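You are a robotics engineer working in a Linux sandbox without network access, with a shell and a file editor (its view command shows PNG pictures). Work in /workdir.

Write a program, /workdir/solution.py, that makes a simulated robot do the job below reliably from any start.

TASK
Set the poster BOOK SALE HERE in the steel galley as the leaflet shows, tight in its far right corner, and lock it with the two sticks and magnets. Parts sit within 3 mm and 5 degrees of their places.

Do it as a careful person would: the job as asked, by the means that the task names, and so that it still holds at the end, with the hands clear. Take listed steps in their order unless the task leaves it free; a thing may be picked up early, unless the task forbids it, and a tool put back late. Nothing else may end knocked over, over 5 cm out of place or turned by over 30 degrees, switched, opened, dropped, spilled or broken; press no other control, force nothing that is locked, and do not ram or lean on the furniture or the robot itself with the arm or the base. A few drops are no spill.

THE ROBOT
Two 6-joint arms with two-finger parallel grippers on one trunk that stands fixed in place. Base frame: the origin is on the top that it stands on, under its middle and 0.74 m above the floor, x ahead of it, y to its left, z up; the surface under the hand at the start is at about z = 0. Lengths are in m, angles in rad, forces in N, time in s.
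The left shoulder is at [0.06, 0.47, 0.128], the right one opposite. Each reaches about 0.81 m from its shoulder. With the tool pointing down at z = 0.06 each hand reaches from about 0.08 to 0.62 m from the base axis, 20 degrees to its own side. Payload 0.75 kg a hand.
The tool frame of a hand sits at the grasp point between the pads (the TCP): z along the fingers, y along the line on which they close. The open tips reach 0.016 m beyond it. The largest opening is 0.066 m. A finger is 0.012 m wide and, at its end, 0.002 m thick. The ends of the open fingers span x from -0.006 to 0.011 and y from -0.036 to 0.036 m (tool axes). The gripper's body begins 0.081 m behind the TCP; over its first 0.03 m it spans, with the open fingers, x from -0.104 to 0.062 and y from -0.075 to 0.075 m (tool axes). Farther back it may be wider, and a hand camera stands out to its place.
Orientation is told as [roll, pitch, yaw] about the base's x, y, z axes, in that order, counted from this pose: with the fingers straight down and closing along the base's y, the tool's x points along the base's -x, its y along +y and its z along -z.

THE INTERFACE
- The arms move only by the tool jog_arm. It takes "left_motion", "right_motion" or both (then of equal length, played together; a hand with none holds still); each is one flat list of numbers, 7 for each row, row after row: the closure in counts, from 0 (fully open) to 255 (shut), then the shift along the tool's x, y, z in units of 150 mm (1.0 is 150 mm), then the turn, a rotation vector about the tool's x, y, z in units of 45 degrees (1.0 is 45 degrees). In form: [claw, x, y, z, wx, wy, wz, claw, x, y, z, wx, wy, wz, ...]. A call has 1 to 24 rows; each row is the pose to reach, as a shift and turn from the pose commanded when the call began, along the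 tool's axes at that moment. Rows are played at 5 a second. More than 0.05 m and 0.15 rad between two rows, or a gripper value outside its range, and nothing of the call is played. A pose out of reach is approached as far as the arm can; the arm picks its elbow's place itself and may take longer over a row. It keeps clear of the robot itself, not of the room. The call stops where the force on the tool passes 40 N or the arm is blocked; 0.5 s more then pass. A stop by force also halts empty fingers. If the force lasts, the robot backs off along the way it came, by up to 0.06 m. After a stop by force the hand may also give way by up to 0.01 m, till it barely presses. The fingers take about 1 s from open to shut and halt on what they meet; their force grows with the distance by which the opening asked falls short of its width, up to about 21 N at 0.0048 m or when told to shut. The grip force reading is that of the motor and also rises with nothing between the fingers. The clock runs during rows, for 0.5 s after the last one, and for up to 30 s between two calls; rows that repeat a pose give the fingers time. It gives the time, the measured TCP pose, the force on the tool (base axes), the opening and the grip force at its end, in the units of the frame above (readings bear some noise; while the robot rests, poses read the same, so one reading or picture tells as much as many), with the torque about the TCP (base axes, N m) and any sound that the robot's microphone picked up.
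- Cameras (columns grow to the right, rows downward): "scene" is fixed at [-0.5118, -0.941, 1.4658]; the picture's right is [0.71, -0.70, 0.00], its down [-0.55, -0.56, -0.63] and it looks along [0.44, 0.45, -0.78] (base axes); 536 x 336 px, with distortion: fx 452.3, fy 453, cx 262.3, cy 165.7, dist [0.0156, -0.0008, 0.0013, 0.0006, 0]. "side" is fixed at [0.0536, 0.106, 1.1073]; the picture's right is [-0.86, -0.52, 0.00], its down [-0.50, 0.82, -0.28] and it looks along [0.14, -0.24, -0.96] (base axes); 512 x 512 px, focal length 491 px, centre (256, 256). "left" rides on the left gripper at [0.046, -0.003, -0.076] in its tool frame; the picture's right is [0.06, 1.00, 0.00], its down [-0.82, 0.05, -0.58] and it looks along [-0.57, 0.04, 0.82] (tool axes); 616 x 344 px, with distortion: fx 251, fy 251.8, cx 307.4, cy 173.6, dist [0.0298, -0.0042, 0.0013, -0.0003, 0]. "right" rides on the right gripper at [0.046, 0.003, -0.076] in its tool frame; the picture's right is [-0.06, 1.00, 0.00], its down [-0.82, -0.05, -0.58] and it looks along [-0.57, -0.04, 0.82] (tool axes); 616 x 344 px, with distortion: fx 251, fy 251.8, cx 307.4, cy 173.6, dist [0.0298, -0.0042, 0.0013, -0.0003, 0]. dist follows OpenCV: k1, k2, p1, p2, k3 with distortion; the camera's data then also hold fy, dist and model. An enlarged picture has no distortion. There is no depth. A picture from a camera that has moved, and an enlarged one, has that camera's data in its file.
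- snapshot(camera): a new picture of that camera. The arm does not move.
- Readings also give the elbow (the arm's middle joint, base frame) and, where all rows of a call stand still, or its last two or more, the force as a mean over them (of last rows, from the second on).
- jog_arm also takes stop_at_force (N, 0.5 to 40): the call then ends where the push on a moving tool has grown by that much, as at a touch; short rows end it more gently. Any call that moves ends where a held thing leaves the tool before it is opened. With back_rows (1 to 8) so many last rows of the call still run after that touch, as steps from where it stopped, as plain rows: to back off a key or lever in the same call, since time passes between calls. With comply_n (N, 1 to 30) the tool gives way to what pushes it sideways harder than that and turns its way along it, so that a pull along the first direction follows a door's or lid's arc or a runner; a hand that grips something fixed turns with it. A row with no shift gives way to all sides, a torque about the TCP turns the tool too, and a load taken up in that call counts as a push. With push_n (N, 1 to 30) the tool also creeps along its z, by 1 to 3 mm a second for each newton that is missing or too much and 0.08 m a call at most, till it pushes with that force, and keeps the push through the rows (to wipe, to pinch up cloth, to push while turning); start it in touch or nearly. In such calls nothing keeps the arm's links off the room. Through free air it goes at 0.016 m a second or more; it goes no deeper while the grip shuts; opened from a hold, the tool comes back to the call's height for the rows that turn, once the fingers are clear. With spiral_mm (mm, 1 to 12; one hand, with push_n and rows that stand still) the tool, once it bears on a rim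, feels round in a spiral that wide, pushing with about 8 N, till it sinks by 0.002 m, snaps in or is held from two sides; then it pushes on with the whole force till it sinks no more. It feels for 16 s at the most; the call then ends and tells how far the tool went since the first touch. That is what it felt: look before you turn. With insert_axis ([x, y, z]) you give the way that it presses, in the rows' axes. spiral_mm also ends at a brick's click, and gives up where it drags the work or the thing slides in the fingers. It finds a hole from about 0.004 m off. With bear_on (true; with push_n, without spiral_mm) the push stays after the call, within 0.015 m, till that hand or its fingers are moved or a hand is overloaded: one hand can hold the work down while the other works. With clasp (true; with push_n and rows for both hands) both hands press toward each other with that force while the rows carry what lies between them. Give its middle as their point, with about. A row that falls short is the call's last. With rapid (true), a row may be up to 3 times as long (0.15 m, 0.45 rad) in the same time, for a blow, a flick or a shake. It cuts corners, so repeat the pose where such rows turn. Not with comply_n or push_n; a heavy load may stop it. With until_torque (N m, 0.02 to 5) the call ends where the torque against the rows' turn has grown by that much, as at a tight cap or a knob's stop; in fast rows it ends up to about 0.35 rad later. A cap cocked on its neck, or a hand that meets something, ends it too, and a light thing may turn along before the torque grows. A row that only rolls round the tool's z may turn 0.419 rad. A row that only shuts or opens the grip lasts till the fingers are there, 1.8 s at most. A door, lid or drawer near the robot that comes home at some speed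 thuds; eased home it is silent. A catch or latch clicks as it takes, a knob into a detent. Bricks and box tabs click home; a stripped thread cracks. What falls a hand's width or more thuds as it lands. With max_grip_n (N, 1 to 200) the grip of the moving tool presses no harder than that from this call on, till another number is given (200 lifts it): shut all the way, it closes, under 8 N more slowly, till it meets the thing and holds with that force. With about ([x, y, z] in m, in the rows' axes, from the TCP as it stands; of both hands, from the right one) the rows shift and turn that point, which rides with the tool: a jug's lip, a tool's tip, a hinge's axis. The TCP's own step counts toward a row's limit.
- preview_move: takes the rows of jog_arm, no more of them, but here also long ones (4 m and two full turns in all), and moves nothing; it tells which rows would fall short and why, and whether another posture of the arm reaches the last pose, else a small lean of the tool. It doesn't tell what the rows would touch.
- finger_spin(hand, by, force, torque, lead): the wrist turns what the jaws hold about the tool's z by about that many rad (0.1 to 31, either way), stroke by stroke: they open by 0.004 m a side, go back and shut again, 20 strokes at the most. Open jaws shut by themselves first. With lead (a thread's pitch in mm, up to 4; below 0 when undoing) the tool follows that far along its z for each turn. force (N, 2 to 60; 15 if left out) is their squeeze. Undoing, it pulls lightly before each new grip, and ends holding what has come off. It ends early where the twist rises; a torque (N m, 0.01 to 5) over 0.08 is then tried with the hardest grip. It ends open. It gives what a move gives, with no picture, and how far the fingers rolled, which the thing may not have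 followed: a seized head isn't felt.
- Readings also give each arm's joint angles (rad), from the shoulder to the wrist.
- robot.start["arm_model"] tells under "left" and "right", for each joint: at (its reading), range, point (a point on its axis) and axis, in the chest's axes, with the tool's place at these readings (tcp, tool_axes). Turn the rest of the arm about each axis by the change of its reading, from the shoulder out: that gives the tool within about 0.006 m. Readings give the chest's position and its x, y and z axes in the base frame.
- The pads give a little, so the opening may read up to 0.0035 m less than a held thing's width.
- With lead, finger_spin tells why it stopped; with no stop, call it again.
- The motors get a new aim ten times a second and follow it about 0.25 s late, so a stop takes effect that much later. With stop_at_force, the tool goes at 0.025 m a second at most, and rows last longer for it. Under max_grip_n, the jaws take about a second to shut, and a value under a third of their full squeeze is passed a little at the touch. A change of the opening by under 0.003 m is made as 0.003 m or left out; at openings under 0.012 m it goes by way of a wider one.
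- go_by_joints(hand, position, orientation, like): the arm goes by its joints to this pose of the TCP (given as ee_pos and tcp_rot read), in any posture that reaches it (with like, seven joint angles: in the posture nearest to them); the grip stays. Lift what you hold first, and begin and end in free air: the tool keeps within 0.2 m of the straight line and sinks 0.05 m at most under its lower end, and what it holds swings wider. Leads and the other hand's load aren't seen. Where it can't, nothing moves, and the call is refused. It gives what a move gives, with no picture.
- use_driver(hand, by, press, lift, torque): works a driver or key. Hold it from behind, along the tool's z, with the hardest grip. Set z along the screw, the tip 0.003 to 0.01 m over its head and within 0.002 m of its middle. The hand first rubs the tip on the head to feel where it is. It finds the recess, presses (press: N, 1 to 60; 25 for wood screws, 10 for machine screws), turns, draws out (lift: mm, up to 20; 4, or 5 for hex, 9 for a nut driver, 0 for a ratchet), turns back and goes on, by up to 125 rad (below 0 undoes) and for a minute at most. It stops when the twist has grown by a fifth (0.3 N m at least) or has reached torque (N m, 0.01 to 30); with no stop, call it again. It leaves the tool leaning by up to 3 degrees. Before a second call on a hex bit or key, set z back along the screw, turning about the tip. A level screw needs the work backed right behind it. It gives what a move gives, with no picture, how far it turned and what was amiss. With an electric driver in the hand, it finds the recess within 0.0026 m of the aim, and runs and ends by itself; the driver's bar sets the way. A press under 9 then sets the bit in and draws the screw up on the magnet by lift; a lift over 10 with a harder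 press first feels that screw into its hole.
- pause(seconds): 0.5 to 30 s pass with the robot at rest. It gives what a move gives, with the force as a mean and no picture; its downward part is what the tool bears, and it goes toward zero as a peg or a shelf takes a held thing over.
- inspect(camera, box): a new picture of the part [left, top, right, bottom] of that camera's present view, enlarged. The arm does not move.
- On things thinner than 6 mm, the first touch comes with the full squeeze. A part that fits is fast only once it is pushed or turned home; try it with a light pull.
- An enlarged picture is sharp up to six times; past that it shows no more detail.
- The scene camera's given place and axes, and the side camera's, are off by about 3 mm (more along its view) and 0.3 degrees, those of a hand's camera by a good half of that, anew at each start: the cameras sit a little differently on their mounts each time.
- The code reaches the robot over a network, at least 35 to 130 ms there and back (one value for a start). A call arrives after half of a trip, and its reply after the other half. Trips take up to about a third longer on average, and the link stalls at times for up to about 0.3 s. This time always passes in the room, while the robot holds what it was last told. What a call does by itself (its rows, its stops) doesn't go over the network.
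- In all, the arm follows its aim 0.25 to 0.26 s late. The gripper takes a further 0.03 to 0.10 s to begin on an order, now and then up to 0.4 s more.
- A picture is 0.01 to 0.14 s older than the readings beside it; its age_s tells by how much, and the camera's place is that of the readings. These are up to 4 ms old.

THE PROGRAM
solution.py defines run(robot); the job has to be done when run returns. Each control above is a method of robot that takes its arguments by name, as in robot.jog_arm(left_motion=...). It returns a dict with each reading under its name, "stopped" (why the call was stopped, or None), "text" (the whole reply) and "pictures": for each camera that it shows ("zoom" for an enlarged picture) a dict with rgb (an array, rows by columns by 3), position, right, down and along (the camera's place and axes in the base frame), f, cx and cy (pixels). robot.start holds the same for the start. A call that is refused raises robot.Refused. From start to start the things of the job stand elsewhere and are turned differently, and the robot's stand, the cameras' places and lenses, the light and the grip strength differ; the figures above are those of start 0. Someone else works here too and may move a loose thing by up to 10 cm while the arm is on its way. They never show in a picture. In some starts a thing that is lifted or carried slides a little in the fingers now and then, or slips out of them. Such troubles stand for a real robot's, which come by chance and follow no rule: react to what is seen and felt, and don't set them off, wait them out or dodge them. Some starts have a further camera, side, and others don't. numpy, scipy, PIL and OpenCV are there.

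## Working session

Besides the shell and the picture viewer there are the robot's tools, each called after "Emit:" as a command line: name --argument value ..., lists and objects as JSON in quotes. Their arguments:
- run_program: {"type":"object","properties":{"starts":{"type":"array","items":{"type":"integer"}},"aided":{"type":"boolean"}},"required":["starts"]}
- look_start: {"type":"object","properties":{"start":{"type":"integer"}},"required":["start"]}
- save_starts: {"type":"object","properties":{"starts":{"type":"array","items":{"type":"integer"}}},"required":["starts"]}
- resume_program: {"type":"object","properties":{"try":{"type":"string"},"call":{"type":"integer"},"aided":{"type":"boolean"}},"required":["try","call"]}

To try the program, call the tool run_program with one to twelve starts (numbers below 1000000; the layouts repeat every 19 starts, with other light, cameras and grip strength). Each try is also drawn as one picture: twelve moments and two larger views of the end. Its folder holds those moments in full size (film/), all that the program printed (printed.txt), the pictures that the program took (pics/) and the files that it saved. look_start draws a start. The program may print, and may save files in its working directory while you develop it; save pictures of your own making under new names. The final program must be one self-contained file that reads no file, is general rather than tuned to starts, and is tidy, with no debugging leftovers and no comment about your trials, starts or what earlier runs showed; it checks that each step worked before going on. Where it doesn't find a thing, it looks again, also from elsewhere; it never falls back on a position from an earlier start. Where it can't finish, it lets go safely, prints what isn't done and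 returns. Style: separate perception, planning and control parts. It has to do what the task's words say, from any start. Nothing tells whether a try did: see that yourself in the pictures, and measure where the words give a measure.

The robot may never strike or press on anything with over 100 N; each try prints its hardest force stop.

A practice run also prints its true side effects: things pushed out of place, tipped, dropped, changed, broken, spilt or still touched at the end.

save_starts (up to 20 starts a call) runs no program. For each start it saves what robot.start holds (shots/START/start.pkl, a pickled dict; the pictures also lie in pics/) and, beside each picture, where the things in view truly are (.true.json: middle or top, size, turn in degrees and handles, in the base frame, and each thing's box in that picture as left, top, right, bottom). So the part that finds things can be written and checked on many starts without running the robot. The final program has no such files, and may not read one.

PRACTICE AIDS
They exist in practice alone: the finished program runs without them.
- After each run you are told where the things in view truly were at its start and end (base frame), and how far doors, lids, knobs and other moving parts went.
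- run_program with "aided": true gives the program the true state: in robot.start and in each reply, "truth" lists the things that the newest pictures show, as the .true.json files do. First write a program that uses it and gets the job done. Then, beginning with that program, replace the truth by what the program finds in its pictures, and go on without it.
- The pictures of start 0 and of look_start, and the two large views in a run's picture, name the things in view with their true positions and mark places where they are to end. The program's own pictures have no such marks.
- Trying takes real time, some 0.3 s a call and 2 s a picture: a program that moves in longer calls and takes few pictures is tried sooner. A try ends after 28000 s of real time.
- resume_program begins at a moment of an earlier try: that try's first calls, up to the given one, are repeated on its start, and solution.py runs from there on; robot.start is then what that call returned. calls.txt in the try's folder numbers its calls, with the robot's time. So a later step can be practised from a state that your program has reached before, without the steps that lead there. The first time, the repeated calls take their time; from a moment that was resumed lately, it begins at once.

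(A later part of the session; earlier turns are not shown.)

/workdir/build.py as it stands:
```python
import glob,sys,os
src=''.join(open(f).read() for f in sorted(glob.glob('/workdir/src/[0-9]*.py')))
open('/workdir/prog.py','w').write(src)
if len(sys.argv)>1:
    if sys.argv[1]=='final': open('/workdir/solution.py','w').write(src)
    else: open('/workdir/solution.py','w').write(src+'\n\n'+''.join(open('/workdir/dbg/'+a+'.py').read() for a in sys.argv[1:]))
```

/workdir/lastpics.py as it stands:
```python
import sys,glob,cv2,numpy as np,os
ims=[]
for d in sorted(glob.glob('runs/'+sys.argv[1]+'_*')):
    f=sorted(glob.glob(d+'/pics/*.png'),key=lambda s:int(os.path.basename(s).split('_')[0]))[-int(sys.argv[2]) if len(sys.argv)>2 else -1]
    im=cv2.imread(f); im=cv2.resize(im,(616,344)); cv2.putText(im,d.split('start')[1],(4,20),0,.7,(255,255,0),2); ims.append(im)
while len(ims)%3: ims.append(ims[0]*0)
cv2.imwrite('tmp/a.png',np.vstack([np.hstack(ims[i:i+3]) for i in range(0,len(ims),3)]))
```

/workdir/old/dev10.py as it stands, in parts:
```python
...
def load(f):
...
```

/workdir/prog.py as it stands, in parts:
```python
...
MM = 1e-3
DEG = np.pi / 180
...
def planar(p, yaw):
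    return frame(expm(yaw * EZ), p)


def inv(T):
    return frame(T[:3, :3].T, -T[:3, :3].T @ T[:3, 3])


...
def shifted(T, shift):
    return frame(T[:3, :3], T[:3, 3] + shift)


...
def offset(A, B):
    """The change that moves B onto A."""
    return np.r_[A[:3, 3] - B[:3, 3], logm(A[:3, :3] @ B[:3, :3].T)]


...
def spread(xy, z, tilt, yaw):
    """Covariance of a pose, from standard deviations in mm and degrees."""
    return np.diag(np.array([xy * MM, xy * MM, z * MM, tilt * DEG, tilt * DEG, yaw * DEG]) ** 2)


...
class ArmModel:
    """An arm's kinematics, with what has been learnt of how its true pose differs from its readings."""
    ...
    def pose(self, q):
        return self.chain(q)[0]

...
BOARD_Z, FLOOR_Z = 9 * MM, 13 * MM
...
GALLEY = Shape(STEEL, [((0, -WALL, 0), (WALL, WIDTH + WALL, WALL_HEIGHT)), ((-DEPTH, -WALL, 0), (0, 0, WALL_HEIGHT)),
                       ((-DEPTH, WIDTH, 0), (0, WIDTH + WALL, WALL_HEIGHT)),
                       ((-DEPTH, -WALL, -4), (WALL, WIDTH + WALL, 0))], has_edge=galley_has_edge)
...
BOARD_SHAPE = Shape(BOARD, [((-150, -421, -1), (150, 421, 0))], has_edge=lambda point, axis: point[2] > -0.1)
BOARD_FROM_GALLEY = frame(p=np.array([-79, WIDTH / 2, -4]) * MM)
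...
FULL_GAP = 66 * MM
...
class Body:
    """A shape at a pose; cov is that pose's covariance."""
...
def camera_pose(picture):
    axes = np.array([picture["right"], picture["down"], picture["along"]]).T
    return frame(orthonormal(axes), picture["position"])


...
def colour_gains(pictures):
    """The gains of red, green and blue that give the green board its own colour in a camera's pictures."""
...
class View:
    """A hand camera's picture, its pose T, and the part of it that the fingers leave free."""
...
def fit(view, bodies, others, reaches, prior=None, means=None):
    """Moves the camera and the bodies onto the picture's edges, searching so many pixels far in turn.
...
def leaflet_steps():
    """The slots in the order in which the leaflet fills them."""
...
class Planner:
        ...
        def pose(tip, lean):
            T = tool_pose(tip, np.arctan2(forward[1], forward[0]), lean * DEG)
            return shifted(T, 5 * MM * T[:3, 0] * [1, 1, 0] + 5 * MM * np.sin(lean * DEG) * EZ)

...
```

```bash
cd /workdir && for d in runs/032_*; do echo $d; grep INJECT $d/log.txt | cut -c1-80; grep "plan the .* magnet" $d/log.txt | awk '{print $6,$8}' | uniq -c | tr -s ' ' | tr '\n' ';'; echo; grep " look " $d/log.txt | tail -1 | sed 's/.*|//'; done
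```

```text
runs/032_start177
[579 p135 t1066] INJECT 0 [-9.2  0.1  4.9]
[620 p142 t1142] INJECT 0 [0.1 9.5 5.7]
 3 foot FETCH; 2 side FETCH; 1 side LOOK; 4 side FETCH; 1 side LOOK;
 side -0.5 0.1 0.1 s0.87; magn -0.8 1.3 0.3 s0.90; magn 0.7 -0.2 -0.1 s0.79;
runs/032_start178
[576 p135 t1065] INJECT 1 [-3.5 -0.8  3.9]
[635 p146 t1177] INJECT 1 [0.6 1.7 4.6]
 3 foot FETCH; 2 side RELAY; 5 side FETCH;
 side 0.2 0.3 0.4 s0.81; magn -0.3 0.3 0.3 s0.88; magn -0.1 0.4 0.2 s0.81;
runs/032_start179
[605 p144 t1150] INJECT 2 [-0.4  1.  -1.2]
[655 p154 t1248] INJECT 2 [ 0.6  3.1 -2. ]
 2 foot FETCH; 2 side RELAY; 3 side FETCH;
 side 0.2 0.1 0.0 s0.93; magn -0.3 0.7 -0.4 s0.69; magn -0.3 0.0 -0.0 s0.84;
runs/032_start180
[601 p133 t1056] INJECT 0 [-9.2 -0.6  5.8]
[640 p140 t1134] INJECT 0 [-0.5  9.3  5.6]
 3 foot FETCH; 6 side FETCH; 1 foot LOOK;
 side 0.2 -0.1 -0.1 s0.91; magn -0.4 0.8 0.0 s0.71; magn -0.3 -0.0 0.1 s0.91;
runs/032_start181
[518 p124 t972] INJECT 1 [-0.3  1.5  4.6]
[546 p129 t1032] INJECT 1 [-0.8  2.   3.9]
 2 foot FETCH; 2 side FETCH; 1 side LOOK;
 side 0.2 -0.4 -0.0 s0.92; magn -0.0 -0.2 -0.2 s0.93; magn -1.5 0.5 -0.3 s0.92;
runs/032_start182
[524 p126 t996] INJECT 2 [-4.   2.1  0.8]
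[571 p134 t1089] INJECT 2 [ 0.2  1.5 -1.7]
 3 foot FETCH; 6 side FETCH;
 side 0.0 0.2 0.0 s0.66; magn -0.4 -0.0 0.1 s0.75; magn 0.9 0.3 0.2 s0.81;
runs/032_start183
[631 p142 t1154] INJECT 0 [-8.8  0.1  5.6]
[690 p153 t1270] INJECT 0 [-1.1  9.8  5.9]
 3 foot FETCH; 2 side RELAY; 4 side FETCH;
 side 0.0 -0.2 -0.1 s0.98; magn -0.1 0.3 -0.3 s0.83; magn -0.8 0.2 -0.2 s0.79;
runs/032_start184
[534 p122 t979] INJECT 1 [-0.8  0.2  4.8]
[561 p128 t1033] INJECT 1 [1.6 2.  1.3]
 2 foot FETCH; 2 side FETCH; 3 foot LOOK; 2 foot FETCH; 2 side FETCH; 1 side LOOK;
 side 0.1 -0.5 -0.2 s0.92; magn 0.1 0.2 0.1 s0.92; magn 1.9 0.1 0.4 s0.94;
runs/032_start185
[534 p124 t980] INJECT 2 [-1.6  0.3 -1.9]
[561 p129 t1034] INJECT 2 [ 0.8  2.4 -0.5]
 2 foot FETCH; 4 side FETCH;
 side 0.3 -0.2 -0.1 s0.99; magn -0.9 1.2 0.4 s0.89; magn 1.6 0.3 -0.3 s0.88;
```

```bash
cd /workdir && python build.py final && awk 'length>120' solution.py | wc -l && python -c "import solution" && cp solution.py old/solution_final_ctx14b.py && cp -r src old/src_ctx14b && grep -n -i -E "open\(|truth|pickle|aided|start [0-9]|trial run|debug" solution.py; wc -l solution.py; md5sum solution.py
```

```text
0
2504 solution.py
06bb793d7a647ba1a5cc484815929f3c  solution.py
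```

Emit:
run_program --starts '[186,187,188,189,190,191,192,193,194,195,196,197]'

```text
start 186: the program ran to its end; ended at 1224 s after 646 calls; force stops 0; side effects: none; picture: runs/033_start186/film.png
truly, at the start (base frame, m): letter b block middle [0.25, -0.344, 0.021], turned -170.0 degrees; letter o block middle [0.14, 0.097, 0.012], turned 113.0 degrees; letter o block middle [0.331, -0.35, 0.021], turned 130.0 degrees; letter k block middle [0.171, 0.261, 0.012], turned -140.0 degrees; thin spacing strip middle [0.37, 0.309, 0.017], turned -179.0 degrees; letter s block middle [0.237, -0.275, 0.021], turned 106.0 degrees; letter a block middle [0.333, 0.269, 0.021], turned 4.0 degrees; letter l block middle [0.5, 0.104, 0.021], turned -12.0 degrees; letter e block middle [0.255, 0.121, 0.021], turned -92.0 degrees; thin spacing strip middle [0.514, 0.201, 0.016], turned -147.0 degrees; letter h block middle [0.293, 0.197, 0.021], turned -100.0 degrees; letter e block middle [0.167, -0.351, 0.012], turned -32.0 degrees; letter r block middle [0.194, -0.189, 0.017], turned 154.0 degrees; letter e block middle [0.392, -0.468, 0.017], turned -178.0 degrees; long side stick middle [0.405, -0.245, 0.017], turned -90.0 degrees; short foot stick middle [0.458, -0.274, 0.017], turned 79.0 degrees
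truly, at the end (base frame, m): letter b block middle [0.419, -0.116, 0.025], turned -90.0 degrees; letter o block middle [0.419, -0.056, 0.025], turned 90.0 degrees; letter o block middle [0.419, -0.086, 0.025], turned -90.0 degrees; letter k block middle [0.419, -0.026, 0.025], turned -90.0 degrees; thin spacing strip middle [0.344, -0.071, 0.021], turned -90.0 degrees; letter s block middle [0.369, -0.116, 0.025], turned -90.0 degrees; letter a block middle [0.369, -0.086, 0.025], turned -90.0 degrees; letter l block middle [0.369, -0.056, 0.025], turned -90.0 degrees; letter e block middle [0.369, -0.026, 0.025], turned -90.0 degrees; thin spacing strip middle [0.394, -0.071, 0.021], turned 90.0 degrees; letter h block middle [0.319, -0.116, 0.025], turned -90.0 degrees; letter e block middle [0.319, -0.026, 0.025], turned -90.0 degrees; letter r block middle [0.319, -0.056, 0.025], turned -90.0 degrees; letter e block middle [0.319, -0.086, 0.025], turned -90.0 degrees; long side stick middle [0.369, -0.001, 0.021], turned 0.0 degrees; short foot stick middle [0.288, -0.072, 0.021], turned 90.0 degrees
The poster is set and locked.

start 187: the program ran to its end; ended at 1316 s after 710 calls; force stops 0; side effects: none; picture: runs/033_start187/film.png
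truly, at the start (base frame, m): letter b block middle [0.175, -0.393, 0.012], turned 140.0 degrees; letter o block middle [0.169, 0.299, 0.012], turned 78.0 degrees; letter o block middle [0.441, -0.403, 0.021], turned 88.0 degrees; letter k block middle [0.238, 0.14, 0.021], turned 177.0 degrees; thin spacing strip middle [0.511, 0.272, 0.017], turned -160.0 degrees; letter s block middle [0.266, -0.347, 0.021], turned -97.0 degrees; letter a block middle [0.486, -0.036, 0.021], turned 76.0 degrees; letter l block middle [0.356, 0.086, 0.021], turned 3.0 degrees; letter e block middle [0.173, 0.086, 0.012], turned -83.0 degrees; thin spacing strip middle [0.481, 0.101, 0.017], turned -100.0 degrees; letter h block middle [0.391, 0.33, 0.021], turned 12.0 degrees; letter e block middle [0.188, -0.116, 0.016], turned -155.0 degrees; letter r block middle [0.179, -0.296, 0.012], turned 175.0 degrees; letter e block middle [0.362, -0.526, 0.017], turned -23.0 degrees; long side stick middle [0.425, -0.297, 0.017], turned -92.0 degrees; short foot stick middle [0.487, -0.267, 0.017], turned 74.0 degrees
truly, at the end (base frame, m): letter b block middle [0.419, -0.166, 0.025], turned -90.0 degrees; letter o block middle [0.419, -0.106, 0.025], turned -90.0 degrees; letter o block middle [0.419, -0.136, 0.025], turned -90.0 degrees; letter k block middle [0.419, -0.076, 0.025], turned -90.0 degrees; thin spacing strip middle [0.344, -0.121, 0.021], turned 90.0 degrees; letter s block middle [0.369, -0.166, 0.025], turned -90.0 degrees; letter a block middle [0.369, -0.136, 0.025], turned -90.0 degrees; letter l block middle [0.369, -0.106, 0.025], turned -90.0 degrees; letter e block middle [0.319, -0.076, 0.025], turned -90.0 degrees; thin spacing strip middle [0.394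, -0.121, 0.021], turned 90.0 degrees; letter h block middle [0.319, -0.166, 0.025], turned -90.0 degrees; letter e block middle [0.369, -0.076, 0.025], turned -90.0 degrees; letter r block middle [0.319, -0.106, 0.025], turned -90.0 degrees; letter e block middle [0.319, -0.136, 0.025], turned -90.0 degrees; long side stick middle [0.369, -0.051, 0.021], turned 0.0 degrees; short foot stick middle [0.288, -0.122, 0.021], turned 90.0 degrees
Setback: stopped in row 6 (right hand): the held thing left the tool; the commanded pose is now the measured one
The poster is set and locked.

start 188: the program ran to its end; ended at 1541 s after 781 calls; force stops 0; side effects: none; picture: runs/033_start188/film.png
truly, at the start (base frame, m): letter b block middle [0.174, -0.334, 0.012], turned -10.0 degrees; letter o block middle [0.166, 0.363, 0.012], turned 101.0 degrees; letter o block middle [0.388, -0.348, 0.021], turned -88.0 degrees; letter k block middle [0.175, 0.21, 0.012], turned 53.0 degrees; thin spacing strip middle [0.517, 0.138, 0.016], turned -35.0 degrees; letter s block middle [0.255, -0.254, 0.021], turned -90.0 degrees; letter a block middle [0.333, 0.393, 0.019], turned -52.0 degrees; letter l block middle [0.367, 0.276, 0.021], turned -32.0 degrees; letter e block middle [0.186, 0.128, 0.016], turned -106.0 degrees; thin spacing strip middle [0.494, -0.015, 0.017], turned 72.0 degrees; letter h block middle [0.387, 0.111, 0.021], turned -84.0 degrees; letter e block middle [0.254, -0.397, 0.021], turned -38.0 degrees; letter r block middle [0.175, -0.19, 0.012], turned 115.0 degrees; letter e block middle [0.443, -0.401, 0.021], turned -7.0 degrees; long side stick middle [0.405, -0.245, 0.017], turned -90.0 degrees; short foot stick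 middle [0.481, -0.157, 0.017], turned 75.0 degrees
truly, at the end (base frame, m): letter b block middle [0.418, -0.115, 0.025], turned -89.0 degrees; letter o block middle [0.418, -0.055, 0.025], turned -89.0 degrees; letter o block middle [0.418, -0.085, 0.025], turned -89.0 degrees; letter k block middle [0.418, -0.025, 0.025], turned -89.0 degrees; thin spacing strip middle [0.343, -0.071, 0.021], turned -89.0 degrees; letter s block middle [0.368, -0.115, 0.025], turned -89.0 degrees; letter a block middle [0.368, -0.085, 0.025], turned -89.0 degrees; letter l block middle [0.368, -0.055, 0.025], turned -89.0 degrees; letter e block middle [0.317, -0.026, 0.025], turned -89.0 degrees; thin spacing strip middle [0.393, -0.07, 0.021], turned 91.0 degrees; letter h block middle [0.318, -0.116, 0.025], turned -89.0 degrees; letter e block middle [0.318, -0.086, 0.025], turned -89.0 degrees; letter r block middle [0.318, -0.056, 0.025], turned -89.0 degrees; letter e block middle [0.367, -0.025, 0.025], turned -89.0 degrees; long side stick middle [0.368, 0.0, 0.021], turned 1.0 degrees; short foot stick middle [0.287, -0.072, 0.021], turned 91.0 degrees
The poster is set and locked.

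start 189: the program ran to its end; ended at 1415 s after 707 calls; force stops 0; side effects: none; picture: runs/033_start189/film.png
truly, at the start (base frame, m): letter b block middle [0.168, -0.315, 0.012], turned -111.0 degrees; letter o block middle [0.277, 0.348, 0.021], turned -8.0 degrees; letter o block middle [0.358, -0.267, 0.021], turned 107.0 degrees; letter k block middle [0.056, 0.092, 0.012], turned 118.0 degrees; thin spacing strip middle [0.405, 0.165, 0.017], turned -90.0 degrees; letter s block middle [0.192, -0.235, 0.012], turned -6.0 degrees; letter a block middle [0.488, 0.001, 0.021], turned 139.0 degrees; letter l block middle [0.495, 0.293, 0.021], turned -162.0 degrees; letter e block middle [0.182, 0.02, 0.012], turned 146.0 degrees; thin spacing strip middle [0.499, 0.155, 0.017], turned 62.0 degrees; letter h block middle [0.333, 0.121, 0.021], turned -86.0 degrees; letter e block middle [0.132, -0.08, 0.012], turned 50.0 degrees; letter r block middle [0.255, -0.191, 0.021], turned -88.0 degrees; letter e block middle [0.395, -0.365, 0.021], turned 37.0 degrees; long side stick middle [0.405, -0.245, 0.017], turned -90.0 degrees; short foot stick middle [0.48, -0.339, 0.017], turned -69.0 degrees
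truly, at the end (base frame, m): letter b block middle [0.418, -0.119, 0.025], turned -90.0 degrees; letter o block middle [0.418, -0.059, 0.025], turned 90.0 degrees; letter o block middle [0.418, -0.089, 0.025], turned -90.0 degrees; letter k block middle [0.418, -0.029, 0.025], turned -90.0 degrees; thin spacing strip middle [0.393, -0.074, 0.021], turned -90.0 degrees; letter s block middle [0.368, -0.119, 0.025], turned -90.0 degrees; letter a block middle [0.368, -0.089, 0.025], turned -90.0 degrees; letter l block middle [0.368, -0.059, 0.025], turned -90.0 degrees; letter e block middle [0.318, -0.029, 0.025], turned -90.0 degrees; thin spacing strip middle [0.343, -0.074, 0.021], turned 90.0 degrees; letter h block middle [0.318, -0.119, 0.025], turned -90.0 degrees; letter e block middle [0.368, -0.029, 0.025], turned -90.0 degrees; letter r block middle [0.318, -0.059, 0.025], turned -90.0 degrees; letter e block middle [0.318, -0.089, 0.025], turned -90.0 degrees; long side stick middle [0.368, -0.004, 0.021], turned 0.0 degrees; short foot stick middle [0.287, -0.075, 0.021], turned -90.0 degrees
The poster is set and locked.

start 190: the program ran to its end; ended at 1282 s after 685 calls; force stops 0; side effects: none; picture: runs/033_start190/film.png
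truly, at the start (base frame, m): letter b block middle [0.214, -0.514, 0.018], turned -48.0 degrees; letter o block middle [0.165, 0.277, 0.012], turned -160.0 degrees; letter o block middle [0.486, -0.431, 0.021], turned 97.0 degrees; letter k block middle [0.255, 0.134, 0.021], turned -93.0 degrees; thin spacing strip middle [0.492, 0.001, 0.017], turned -72.0 degrees; letter s block middle [0.17, -0.23, 0.012], turned 46.0 degrees; letter a block middle [0.397, 0.342, 0.019], turned -168.0 degrees; letter l block middle [0.316, 0.163, 0.021], turned -116.0 degrees; letter e block middle [0.176, 0.031, 0.012], turned -133.0 degrees; thin spacing strip middle [0.449, 0.177, 0.017], turned -172.0 degrees; letter h block middle [0.496, 0.228, 0.021], turned 149.0 degrees; letter e block middle [0.229, -0.432, 0.021], turned -124.0 degrees; letter r block middle [0.236, -0.23, 0.021], turned 49.0 degrees; letter e block middle [0.379, -0.514, 0.018], turned 84.0 degrees; long side stick middle [0.405, -0.295, 0.017], turned -90.0 degrees; short foot stick middle [0.492, -0.257, 0.017], turned -89.0 degrees
truly, at the end (base frame, m): letter b block middle [0.419, -0.166, 0.025], turned -90.0 degrees; letter o block middle [0.419, -0.106, 0.025], turned 90.0 degrees; letter o block middle [0.419, -0.136, 0.025], turned -90.0 degrees; letter k block middle [0.419, -0.076, 0.025], turned -90.0 degrees; thin spacing strip middle [0.394, -0.121, 0.021], turned -90.0 degrees; letter s block middle [0.369, -0.166, 0.025], turned -90.0 degrees; letter a block middle [0.369, -0.136, 0.025], turned -90.0 degrees; letter l block middle [0.369, -0.106, 0.025], turned -90.0 degrees; letter e block middle [0.319, -0.076, 0.025], turned -90.0 degrees; thin spacing strip middle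 [0.344, -0.121, 0.021], turned -90.0 degrees; letter h block middle [0.319, -0.166, 0.025], turned -90.0 degrees; letter e block middle [0.319, -0.136, 0.025], turned -90.0 degrees; letter r block middle [0.319, -0.106, 0.025], turned -90.0 degrees; letter e block middle [0.369, -0.076, 0.025], turned -90.0 degrees; long side stick middle [0.37, -0.051, 0.021], turned -180.0 degrees; short foot stick middle [0.288, -0.122, 0.021], turned -90.0 degrees
Setback: stopped in row 6 (left hand): the held thing left the tool; the commanded pose is now the measured one
The poster is set and locked.

start 191: the program ran to its end; ended at 1158 s after 601 calls; force stops 0; side effects: none; picture: runs/033_start191/film.png
truly, at the start (base frame, m): letter b block middle [0.137, -0.113, 0.012], turned 33.0 degrees; letter o block middle [0.166, 0.276, 0.012], turned 139.0 degrees; letter o block middle [0.339, -0.396, 0.021], turned -25.0 degrees; letter k block middle [0.199, 0.375, 0.018], turned 41.0 degrees; thin spacing strip middle [0.405, 0.165, 0.017], turned -90.0 degrees; letter s block middle [0.256, -0.238, 0.021], turned 22.0 degrees; letter a block middle [0.336, 0.212, 0.021], turned 45.0 degrees; letter l block middle [0.365, 0.36, 0.021], turned -50.0 degrees; letter e block middle [0.238, 0.135, 0.021], turned 75.0 degrees; thin spacing strip middle [0.5, 0.151, 0.017], turned -99.0 degrees; letter h block middle [0.357, 0.273, 0.021], turned 7.0 degrees; letter e block middle [0.186, -0.317, 0.016], turned -107.0 degrees; letter r block middle [0.271, -0.171, 0.021], turned 103.0 degrees; letter e block middle [0.427, -0.416, 0.021], turned 171.0 degrees; long side stick middle [0.405, -0.245, 0.017], turned -90.0 degrees; short foot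 stick middle [0.46, -0.245, 0.017], turned -90.0 degrees
truly, at the end (base frame, m): letter b block middle [0.418, -0.116, 0.025], turned -90.0 degrees; letter o block middle [0.418, -0.056, 0.025], turned -90.0 degrees; letter o block middle [0.418, -0.086, 0.025], turned 90.0 degrees; letter k block middle [0.418, -0.026, 0.025], turned -90.0 degrees; thin spacing strip middle [0.393, -0.071, 0.021], turned -90.0 degrees; letter s block middle [0.368, -0.116, 0.025], turned -90.0 degrees; letter a block middle [0.368, -0.086, 0.025], turned -90.0 degrees; letter l block middle [0.368, -0.056, 0.025], turned -90.0 degrees; letter e block middle [0.318, -0.026, 0.025], turned -90.0 degrees; thin spacing strip middle [0.343, -0.071, 0.021], turned -90.0 degrees; letter h block middle [0.318, -0.116, 0.025], turned -90.0 degrees; letter e block middle [0.368, -0.026, 0.025], turned -90.0 degrees; letter r block middle [0.318, -0.056, 0.025], turned -90.0 degrees; letter e block middle [0.318, -0.086, 0.025], turned -90.0 degrees; long side stick middle [0.368, -0.001, 0.021], turned 0.0 degrees; short foot stick middle [0.287, -0.071, 0.021], turned -90.0 degrees
The poster is set and locked.

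start 192: the program ran to its end; ended at 1184 s after 623 calls; force stops 0; side effects: none; picture: runs/033_start192/film.png
truly, at the start (base frame, m): letter b block middle [0.215, -0.276, 0.021], turned 24.0 degrees; letter o block middle [0.217, 0.417, 0.021], turned -180.0 degrees; letter o block middle [0.358, -0.211, 0.021], turned 77.0 degrees; letter k block middle [0.089, 0.213, 0.012], turned 133.0 degrees; thin spacing strip middle [0.383, 0.352, 0.017], turned -160.0 degrees; letter s block middle [0.275, -0.147, 0.021], turned 30.0 degrees; letter a block middle [0.508, 0.233, 0.021], turned 87.0 degrees; letter l block middle [0.514, 0.17, 0.02], turned 123.0 degrees; letter e block middle [0.254, 0.203, 0.021], turned -113.0 degrees; thin spacing strip middle [0.44, 0.433, 0.017], turned 176.0 degrees; letter h block middle [0.325, 0.478, 0.021], turned 91.0 degrees; letter e block middle [0.163, 0.076, 0.012], turned -144.0 degrees; letter r block middle [0.195, -0.101, 0.017], turned 127.0 degrees; letter e block middle [0.463, -0.349, 0.021], turned 154.0 degrees; long side stick middle [0.405, -0.145, 0.017], turned -90.0 degrees; short foot stick middle [0.46, -0.131, 0.017], turned -111.0 degrees
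truly, at the end (base frame, m): letter b block middle [0.419, -0.017, 0.025], turned -90.0 degrees; letter o block middle [0.419, 0.013, 0.025], turned -90.0 degrees; letter o block middle [0.419, 0.043, 0.025], turned 90.0 degrees; letter k block middle [0.419, 0.073, 0.025], turned -90.0 degrees; thin spacing strip middle [0.394, 0.028, 0.021], turned 90.0 degrees; letter s block middle [0.369, -0.017, 0.025], turned -90.0 degrees; letter a block middle [0.369, 0.013, 0.025], turned -90.0 degrees; letter l block middle [0.369, 0.043, 0.025], turned -90.0 degrees; letter e block middle [0.369, 0.073, 0.025], turned -90.0 degrees; thin spacing strip middle [0.344, 0.028, 0.021], turned 90.0 degrees; letter h block middle [0.319, -0.017, 0.025], turned -90.0 degrees; letter e block middle [0.319, 0.013, 0.025], turned -90.0 degrees; letter r block middle [0.319, 0.043, 0.025], turned -90.0 degrees; letter e block middle [0.319, 0.073, 0.025], turned -90.0 degrees; long side stick middle [0.37, 0.098, 0.021], turned 180.0 degrees; short foot stick middle [0.288, 0.027, 0.021], turned -90.0 degrees
The poster is set and locked.

start 193: the program ran to its end; ended at 1236 s after 653 calls; force stops 0; side effects: none; picture: runs/033_start193/film.png
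truly, at the start (base frame, m): letter b block middle [0.218, -0.307, 0.021], turned 18.0 degrees; letter o block middle [0.217, 0.395, 0.017], turned 93.0 degrees; letter o block middle [0.312, -0.283, 0.021], turned 89.0 degrees; letter k block middle [0.146, -0.087, 0.012], turned 52.0 degrees; thin spacing strip middle [0.481, 0.02, 0.017], turned 79.0 degrees; letter s block middle [0.255, -0.254, 0.021], turned -90.0 degrees; letter a block middle [0.322, 0.347, 0.021], turned -167.0 degrees; letter l block middle [0.386, 0.342, 0.021], turned -170.0 degrees; letter e block middle [0.282, 0.113, 0.021], turned -21.0 degrees; thin spacing strip middle [0.505, 0.344, 0.017], turned -51.0 degrees; letter h block middle [0.5, 0.124, 0.021], turned 88.0 degrees; letter e block middle [0.127, -0.191, 0.012], turned 172.0 degrees; letter r block middle [0.218, -0.193, 0.021], turned 19.0 degrees; letter e block middle [0.346, -0.35, 0.021], turned -79.0 degrees; long side stick middle [0.385, -0.219, 0.017], turned -93.0 degrees; short foot stick middle [0.468, -0.334, 0.017], turned -101.0 degrees
truly, at the end (base frame, m): letter b block middle [0.418, -0.116, 0.025], turned -90.0 degrees; letter o block middle [0.418, -0.056, 0.025], turned -90.0 degrees; letter o block middle [0.418, -0.086, 0.025], turned 90.0 degrees; letter k block middle [0.418, -0.026, 0.025], turned -90.0 degrees; thin spacing strip middle [0.393, -0.071, 0.021], turned 90.0 degrees; letter s block middle [0.368, -0.116, 0.025], turned -90.0 degrees; letter a block middle [0.368, -0.086, 0.025], turned -90.0 degrees; letter l block middle [0.368, -0.056, 0.025], turned -90.0 degrees; letter e block middle [0.318, -0.026, 0.025], turned -90.0 degrees; thin spacing strip middle [0.343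, -0.071, 0.021], turned 90.0 degrees; letter h block middle [0.318, -0.116, 0.025], turned -90.0 degrees; letter e block middle [0.368, -0.026, 0.025], turned -90.0 degrees; letter r block middle [0.318, -0.056, 0.025], turned -90.0 degrees; letter e block middle [0.318, -0.086, 0.025], turned -90.0 degrees; long side stick middle [0.368, -0.001, 0.021], turned 0.0 degrees; short foot stick middle [0.287, -0.071, 0.021], turned -90.0 degrees
The poster is set and locked.

start 194: the program ran to its end; ended at 1150 s after 606 calls; force stops 0; side effects: none; picture: runs/033_start194/film.png
truly, at the start (base frame, m): letter b block middle [0.26, -0.4, 0.021], turned 9.0 degrees; letter o block middle [0.171, 0.363, 0.012], turned -54.0 degrees; letter o block middle [0.333, -0.254, 0.021], turned -88.0 degrees; letter k block middle [0.248, 0.313, 0.021], turned 173.0 degrees; thin spacing strip middle [0.516, 0.235, 0.016], turned 131.0 degrees; letter s block middle [0.255, -0.254, 0.021], turned -90.0 degrees; letter a block middle [0.506, 0.104, 0.021], turned 120.0 degrees; letter l block middle [0.324, 0.302, 0.021], turned -153.0 degrees; letter e block middle [0.176, 0.006, 0.012], turned -16.0 degrees; thin spacing strip middle [0.468, 0.336, 0.017], turned -173.0 degrees; letter h block middle [0.317, 0.198, 0.021], turned 77.0 degrees; letter e block middle [0.165, -0.285, 0.012], turned -174.0 degrees; letter r block middle [0.213, -0.2, 0.021], turned -3.0 degrees; letter e block middle [0.308, -0.339, 0.021], turned -2.0 degrees; long side stick middle [0.405, -0.245, 0.017], turned -90.0 degrees; short foot stick middle [0.492, -0.276, 0.017], turned 89.0 degrees
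truly, at the end (base frame, m): letter b block middle [0.419, -0.116, 0.025], turned -90.0 degrees; letter o block middle [0.419, -0.056, 0.025], turned 90.0 degrees; letter o block middle [0.419, -0.086, 0.025], turned -90.0 degrees; letter k block middle [0.419, -0.026, 0.025], turned -90.0 degrees; thin spacing strip middle [0.344, -0.071, 0.021], turned 90.0 degrees; letter s block middle [0.369, -0.116, 0.025], turned -90.0 degrees; letter a block middle [0.369, -0.086, 0.025], turned -90.0 degrees; letter l block middle [0.369, -0.056, 0.025], turned -90.0 degrees; letter e block middle [0.369, -0.026, 0.025], turned -90.0 degrees; thin spacing strip middle [0.394, -0.071, 0.021], turned 90.0 degrees; letter h block middle [0.319, -0.116, 0.025], turned -90.0 degrees; letter e block middle [0.319, -0.086, 0.025], turned -90.0 degrees; letter r block middle [0.319, -0.056, 0.025], turned -90.0 degrees; letter e block middle [0.319, -0.026, 0.025], turned -90.0 degrees; long side stick middle [0.37, -0.001, 0.021], turned 180.0 degrees; short foot stick middle [0.288, -0.072, 0.021], turned 90.0 degrees
Setback: stopped in row 6 (right hand): the held thing left the tool; the commanded pose is now the measured one
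The poster is set and locked.

start 195: the program ran to its end; ended at 1307 s after 676 calls; force stops 0; side effects: none; picture: runs/033_start195/film.png
truly, at the start (base frame, m): letter b block middle [0.114, -0.089, 0.012], turned 161.0 degrees; letter o block middle [0.286, 0.481, 0.021], turned 119.0 degrees; letter o block middle [0.304, -0.285, 0.021], turned -20.0 degrees; letter k block middle [0.276, 0.401, 0.021], turned -111.0 degrees; thin spacing strip middle [0.499, 0.141, 0.017], turned 56.0 degrees; letter s block middle [0.242, -0.17, 0.021], turned -163.0 degrees; letter a block middle [0.291, 0.26, 0.021], turned -172.0 degrees; letter l block middle [0.372, 0.378, 0.021], turned 47.0 degrees; letter e block middle [0.174, 0.211, 0.012], turned 120.0 degrees; thin spacing strip middle [0.482, 0.3, 0.017], turned 34.0 degrees; letter h block middle [0.369, 0.454, 0.021], turned -133.0 degrees; letter e block middle [0.17, -0.279, 0.012], turned 2.0 degrees; letter r block middle [0.255, -0.091, 0.021], turned -88.0 degrees; letter e block middle [0.298, -0.365, 0.018], turned 158.0 degrees; long side stick middle [0.405, -0.145, 0.017], turned -90.0 degrees; short foot stick middle [0.477, -0.185, 0.017], turned -87.0 degrees
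truly, at the end (base frame, m): letter b block middle [0.418, -0.016, 0.025], turned -90.0 degrees; letter o block middle [0.418, 0.014, 0.025], turned 90.0 degrees; letter o block middle [0.418, 0.044, 0.025], turned -90.0 degrees; letter k block middle [0.418, 0.074, 0.025], turned -90.0 degrees; thin spacing strip middle [0.343, 0.029, 0.021], turned 90.0 degrees; letter s block middle [0.368, -0.016, 0.025], turned -90.0 degrees; letter a block middle [0.368, 0.014, 0.025], turned -90.0 degrees; letter l block middle [0.368, 0.044, 0.025], turned -90.0 degrees; letter e block middle [0.368, 0.074, 0.025], turned -90.0 degrees; thin spacing strip middle [0.393, 0.029, 0.021], turned -90.0 degrees; letter h block middle [0.318, -0.016, 0.025], turned -90.0 degrees; letter e block middle [0.318, 0.014, 0.025], turned -90.0 degrees; letter r block middle [0.318, 0.044, 0.025], turned -90.0 degrees; letter e block middle [0.318, 0.074, 0.025], turned -90.0 degrees; long side stick middle [0.369, 0.099, 0.021], turned 180.0 degrees; short foot stick middle [0.287, 0.028, 0.021], turned -90.0 degrees
Setback: something is in the hand's way
Setback: something is in the hand's way
The poster is set and locked.

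start 196: the program ran to its end; ended at 1180 s after 617 calls; force stops 0; side effects: none; picture: runs/033_start196/film.png
truly, at the start (base frame, m): letter b block middle [0.279, -0.43, 0.021], turned -35.0 degrees; letter o block middle [0.212, 0.175, 0.021], turned 12.0 degrees; letter o block middle [0.344, -0.405, 0.021], turned -26.0 degrees; letter k block middle [0.174, 0.384, 0.012], turned -65.0 degrees; thin spacing strip middle [0.355, 0.171, 0.017], turned 25.0 degrees; letter s block middle [0.236, -0.245, 0.021], turned 115.0 degrees; letter a block middle [0.304, 0.38, 0.021], turned 8.0 degrees; letter l block middle [0.385, 0.282, 0.021], turned -58.0 degrees; letter e block middle [0.173, 0.06, 0.012], turned -125.0 degrees; thin spacing strip middle [0.5, 0.11, 0.017], turned -5.0 degrees; letter h block middle [0.506, 0.163, 0.021], turned 110.0 degrees; letter e block middle [0.212, -0.382, 0.021], turned -176.0 degrees; letter r block middle [0.172, -0.25, 0.012], turned -116.0 degrees; letter e block middle [0.326, -0.277, 0.021], turned 84.0 degrees; long side stick middle [0.405, -0.245, 0.017], turned -90.0 degrees; short foot stick middle [0.453, -0.268, 0.017], turned 96.0 degrees
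truly, at the end (base frame, m): letter b block middle [0.419, -0.116, 0.025], turned -90.0 degrees; letter o block middle [0.419, -0.056, 0.025], turned 90.0 degrees; letter o block middle [0.419, -0.086, 0.025], turned 90.0 degrees; letter k block middle [0.419, -0.026, 0.025], turned -90.0 degrees; thin spacing strip middle [0.394, -0.071, 0.021], turned -90.0 degrees; letter s block middle [0.369, -0.116, 0.025], turned -90.0 degrees; letter a block middle [0.369, -0.086, 0.025], turned -90.0 degrees; letter l block middle [0.369, -0.056, 0.025], turned -90.0 degrees; letter e block middle [0.319, -0.027, 0.025], turned -90.0 degrees; thin spacing strip middle [0.344, -0.071, 0.021], turned -90.0 degrees; letter h block middle [0.319, -0.117, 0.025], turned -90.0 degrees; letter e block middle [0.319, -0.087, 0.025], turned -90.0 degrees; letter r block middle [0.319, -0.057, 0.025], turned -90.0 degrees; letter e block middle [0.369, -0.026, 0.025], turned -90.0 degrees; long side stick middle [0.369, -0.001, 0.021], turned 1.0 degrees; short foot stick middle [0.288, -0.072, 0.021], turned 90.0 degrees
The poster is set and locked.

start 197: the program ran to its end; ended at 1277 s after 654 calls; force stops 0; side effects: none; picture: runs/033_start197/film.png
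truly, at the start (base frame, m): letter b block middle [0.169, -0.361, 0.012], turned 51.0 degrees; letter o block middle [0.244, 0.443, 0.021], turned 12.0 degrees; letter o block middle [0.333, -0.154, 0.021], turned -88.0 degrees; letter k block middle [0.14, 0.083, 0.012], turned 165.0 degrees; thin spacing strip middle [0.49, 0.047, 0.017], turned -105.0 degrees; letter s block middle [0.248, -0.196, 0.021], turned 2.0 degrees; letter a block middle [0.4, 0.294, 0.021], turned -20.0 degrees; letter l block middle [0.379, 0.385, 0.021], turned -112.0 degrees; letter e block middle [0.193, 0.245, 0.017], turned 52.0 degrees; thin spacing strip middle [0.518, 0.283, 0.016], turned 129.0 degrees; letter h block middle [0.508, 0.383, 0.021], turned -77.0 degrees; letter e block middle [0.184, -0.247, 0.012], turned -26.0 degrees; letter r block middle [0.199, -0.099, 0.018], turned 149.0 degrees; letter e block middle [0.371, -0.304, 0.021], turned -122.0 degrees; long side stick middle [0.405, -0.145, 0.017], turned -90.0 degrees; short foot stick middle [0.46, -0.145, 0.017], turned -90.0 degrees
truly, at the end (base frame, m): letter b block middle [0.419, -0.016, 0.025], turned -90.0 degrees; letter o block middle [0.419, 0.014, 0.025], turned 90.0 degrees; letter o block middle [0.419, 0.044, 0.025], turned 90.0 degrees; letter k block middle [0.419, 0.074, 0.025], turned -90.0 degrees; thin spacing strip middle [0.344, 0.029, 0.021], turned -90.0 degrees; letter s block middle [0.369, -0.016, 0.025], turned -90.0 degrees; letter a block middle [0.369, 0.014, 0.025], turned -90.0 degrees; letter l block middle [0.369, 0.044, 0.025], turned -90.0 degrees; letter e block middle [0.369, 0.074, 0.025], turned -90.0 degrees; thin spacing strip middle [0.394, 0.029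, 0.021], turned 90.0 degrees; letter h block middle [0.319, -0.016, 0.025], turned -90.0 degrees; letter e block middle [0.319, 0.074, 0.025], turned -90.0 degrees; letter r block middle [0.319, 0.044, 0.025], turned -90.0 degrees; letter e block middle [0.319, 0.014, 0.025], turned -90.0 degrees; long side stick middle [0.369, 0.099, 0.021], turned 180.0 degrees; short foot stick middle [0.288, 0.029, 0.021], turned -90.0 degrees
The poster is set and locked.
```

```bash
cd /workdir && cat > t44.py <<'E'
import sys,glob,os,json,cv2,numpy as np
from prog import *
from multiprocessing import Pool
import pickle
start=pickle.load(open(glob.glob('shots/*/start.pkl')[0],'rb'))
CORNER={0:-.131}
def one(d):
    fs=sorted(glob.glob(d+'/pics/*.png'),key=lambda s:int(os.path.basename(s).split('_')[0]))[-9:]
    n=int(d.split('start')[1]); y={16:-.181,0:-.181,2:-.031,5:-.031,7:-.031,8:-.031,12:-.031,11:-.081}.get(n%19,-.131)
    G=planar([.440,y,FLOOR_Z],0); slots=leaflet_steps(); out={0:[],1:[]}
    for f in fs:
        hand=f.split('_')[-1][:-4]; pic=json.load(open(f[:-4]+'.json')); pic['rgb']=cv2.imread(f)[...,::-1]
        m=ArmModel(hand,start); m.mount=inv(m.pose(np.array(start[hand+'_joint angles'])[ArmModel.JOINTS]))@camera_pose(start['pictures'][hand])
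        m.gains=colour_gains([pic]); v=View(pic,m,FULL_GAP); T0=camera_pose(pic); best=None
        for dx,dy in sorted(itertools.product((0,10,-10,20,-20),repeat=2),key=norm):
            B=[Body('galley',G,shape=GALLEY)]+[Body(s.kind,G@s.T) for s in slots]
            v.T=shifted(T0,(dx*MM,dy*MM,0))
            pr=block_diag(spread(10,6,3,3),*[spread(.05,.05,.05,.05)]*17,*[spread(2,.2,.3,2)]*2)
            r=fit(v,B,[Body('board',G@BOARD_FROM_GALLEY,shape=BOARD_SHAPE)],(20,12,8,5,3,3),pr)
            sc=r.count@r.score/max(r.count.sum(),1)
            if best is None or sc>best[0]: best=(sc,B,r)
            if sc>.72: break
        sc,B,r=best
        for k in (0,1):
            if sc>.62 and r.count[17+k]>35 and r.score[17+k]>.65:
                e=offset(inv(B[0].T)@B[17+k].T,slots[16+k].T); out[k].append([e[0]*1e3,e[1]*1e3,e[5]/DEG])
    return d[9:]+''.join('  %s n=%d dx,dy,yaw %s'%(nm,len(o),np.median(o,0).round(1) if o else '-') for nm,o in zip(('foot','side'),out.values()))
with Pool(6) as p: print(*p.map(one,sorted(glob.glob('runs/'+sys.argv[1]+'_*'))),sep='\n')
E
timeout 550 python t44.py 033; python lastpics.py 033 2; cmp solution.py runs/033_start186/solution.py && echo same
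```

```text
start186  foot n=4 dx,dy,yaw [-0.3  0.5 -0.1]  side n=3 dx,dy,yaw [-0.1  0.3  0.2]
start187  foot n=3 dx,dy,yaw [-0.2  1.9  0.2]  side n=3 dx,dy,yaw [-0.2  0.1 -0.1]
start188  foot n=5 dx,dy,yaw [-0.2 -1.5  0.1]  side n=2 dx,dy,yaw [1.3 0.2 0. ]
start189  foot n=3 dx,dy,yaw [-0.3  0.9 -0.2]  side n=3 dx,dy,yaw [-0.1 -0.1  0.2]
start190  foot n=2 dx,dy,yaw [-0.3 -1.5  0.1]  side n=3 dx,dy,yaw [1.2 0.2 0.1]
start191  foot n=4 dx,dy,yaw [-0.1  0.2 -0.3]  side n=3 dx,dy,yaw [ 0.9 -0.1  0.3]
start192  foot n=3 dx,dy,yaw [-0.3  0.4 -0. ]  side n=5 dx,dy,yaw [-1.6  0.1  0.1]
start193  foot n=3 dx,dy,yaw [-0.1  1.8 -0.2]  side n=3 dx,dy,yaw [-1.4  0.4  0.2]
start194  foot n=3 dx,dy,yaw [-0.2 -1.6 -0.1]  side n=4 dx,dy,yaw [ 1.4  0.1 -0.1]
start195  foot n=4 dx,dy,yaw [-0.1  0.9  0.1]  side n=5 dx,dy,yaw [-0.6 -0.   0. ]
start196  foot n=3 dx,dy,yaw [-0.2  1.5 -0.4]  side n=3 dx,dy,yaw [1.4 0.8 0.4]
start197  foot n=5 dx,dy,yaw [-0.  -0.9 -0.2]  side n=3 dx,dy,yaw [1.1 0.  0.1]
same
```

View /workdir/tmp/a.png

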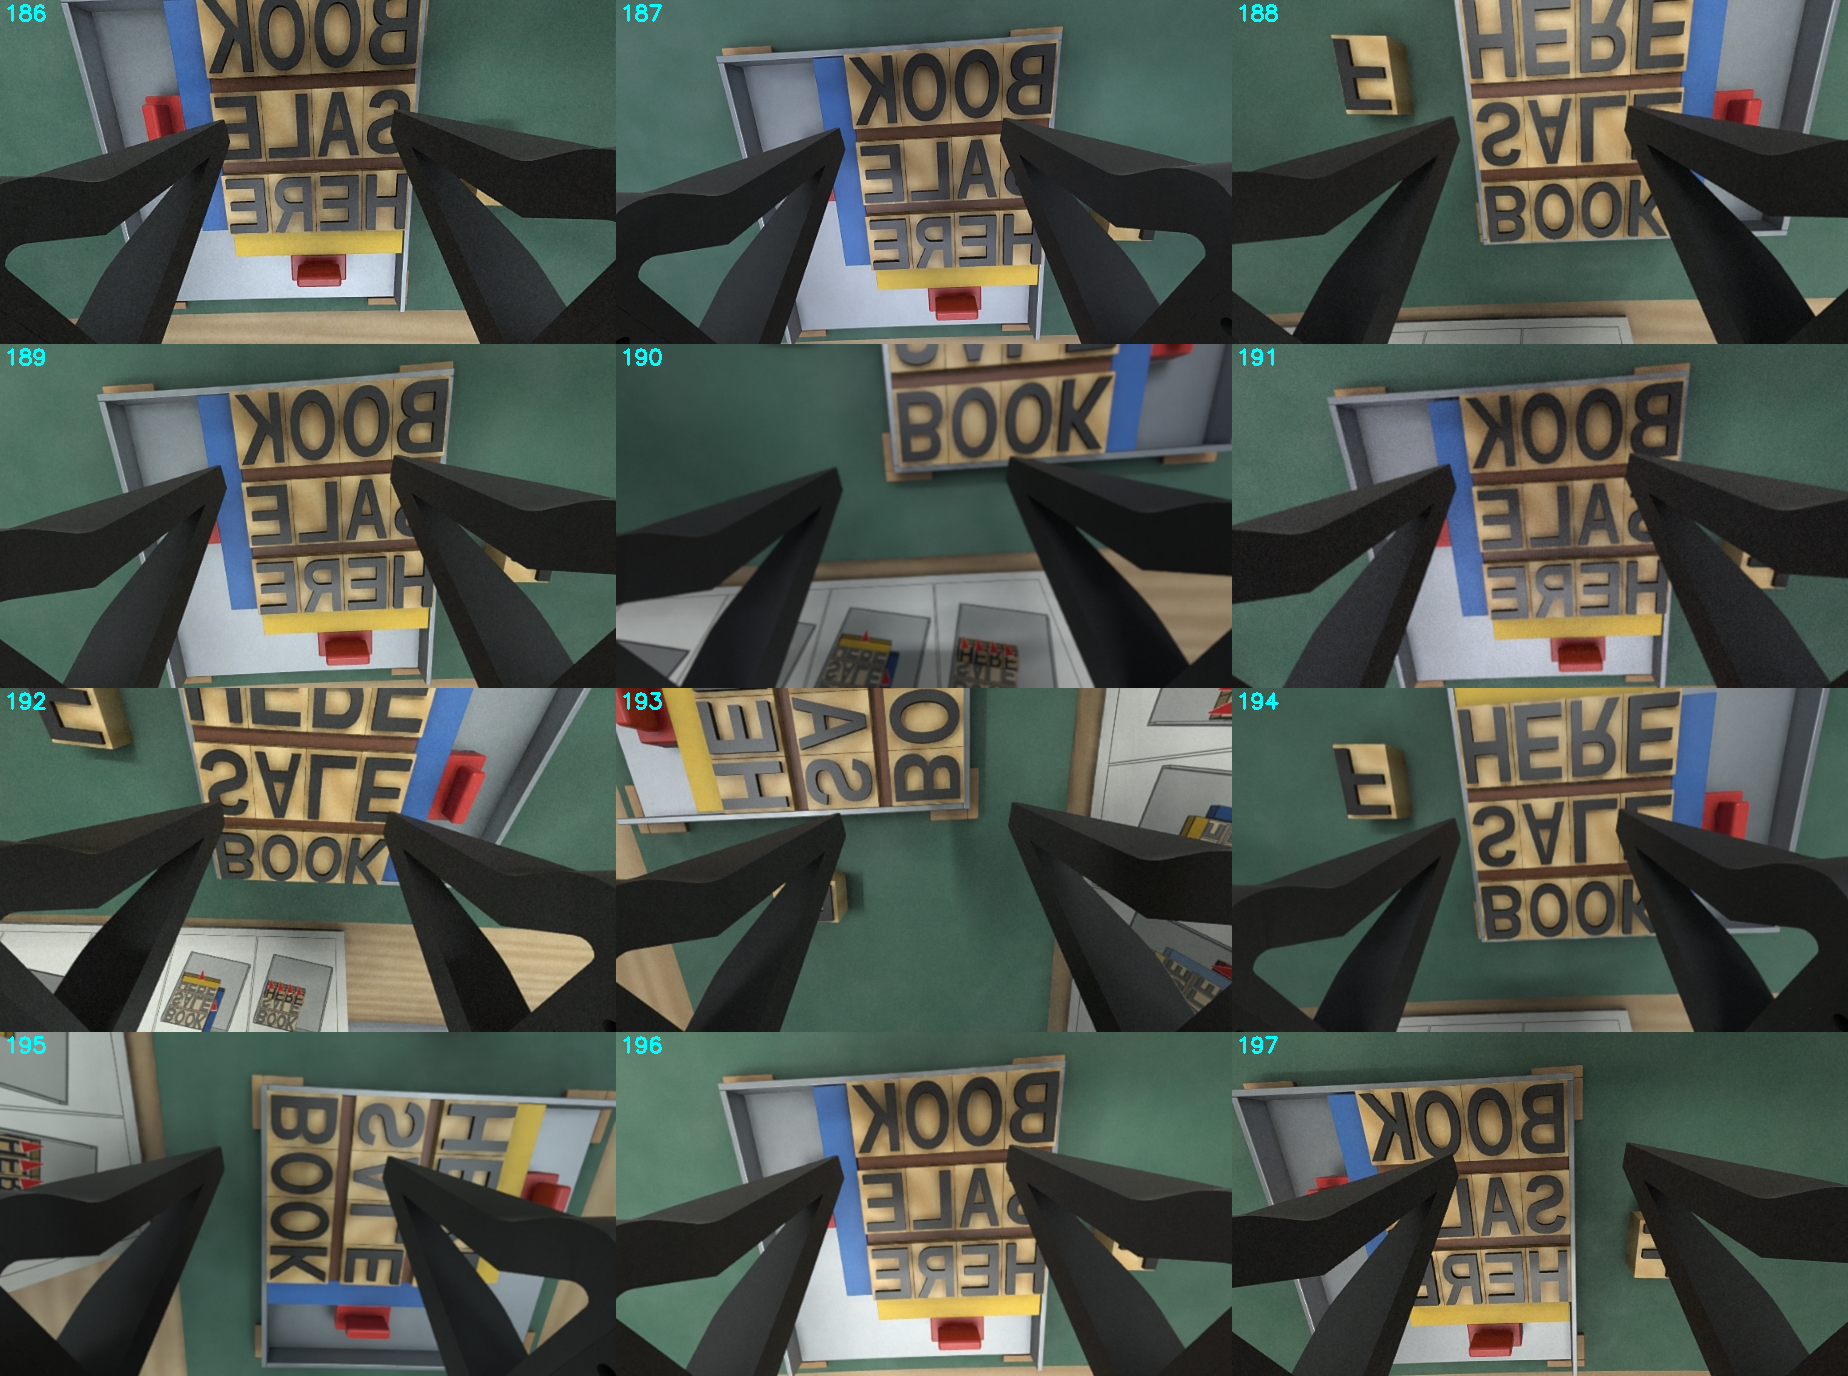

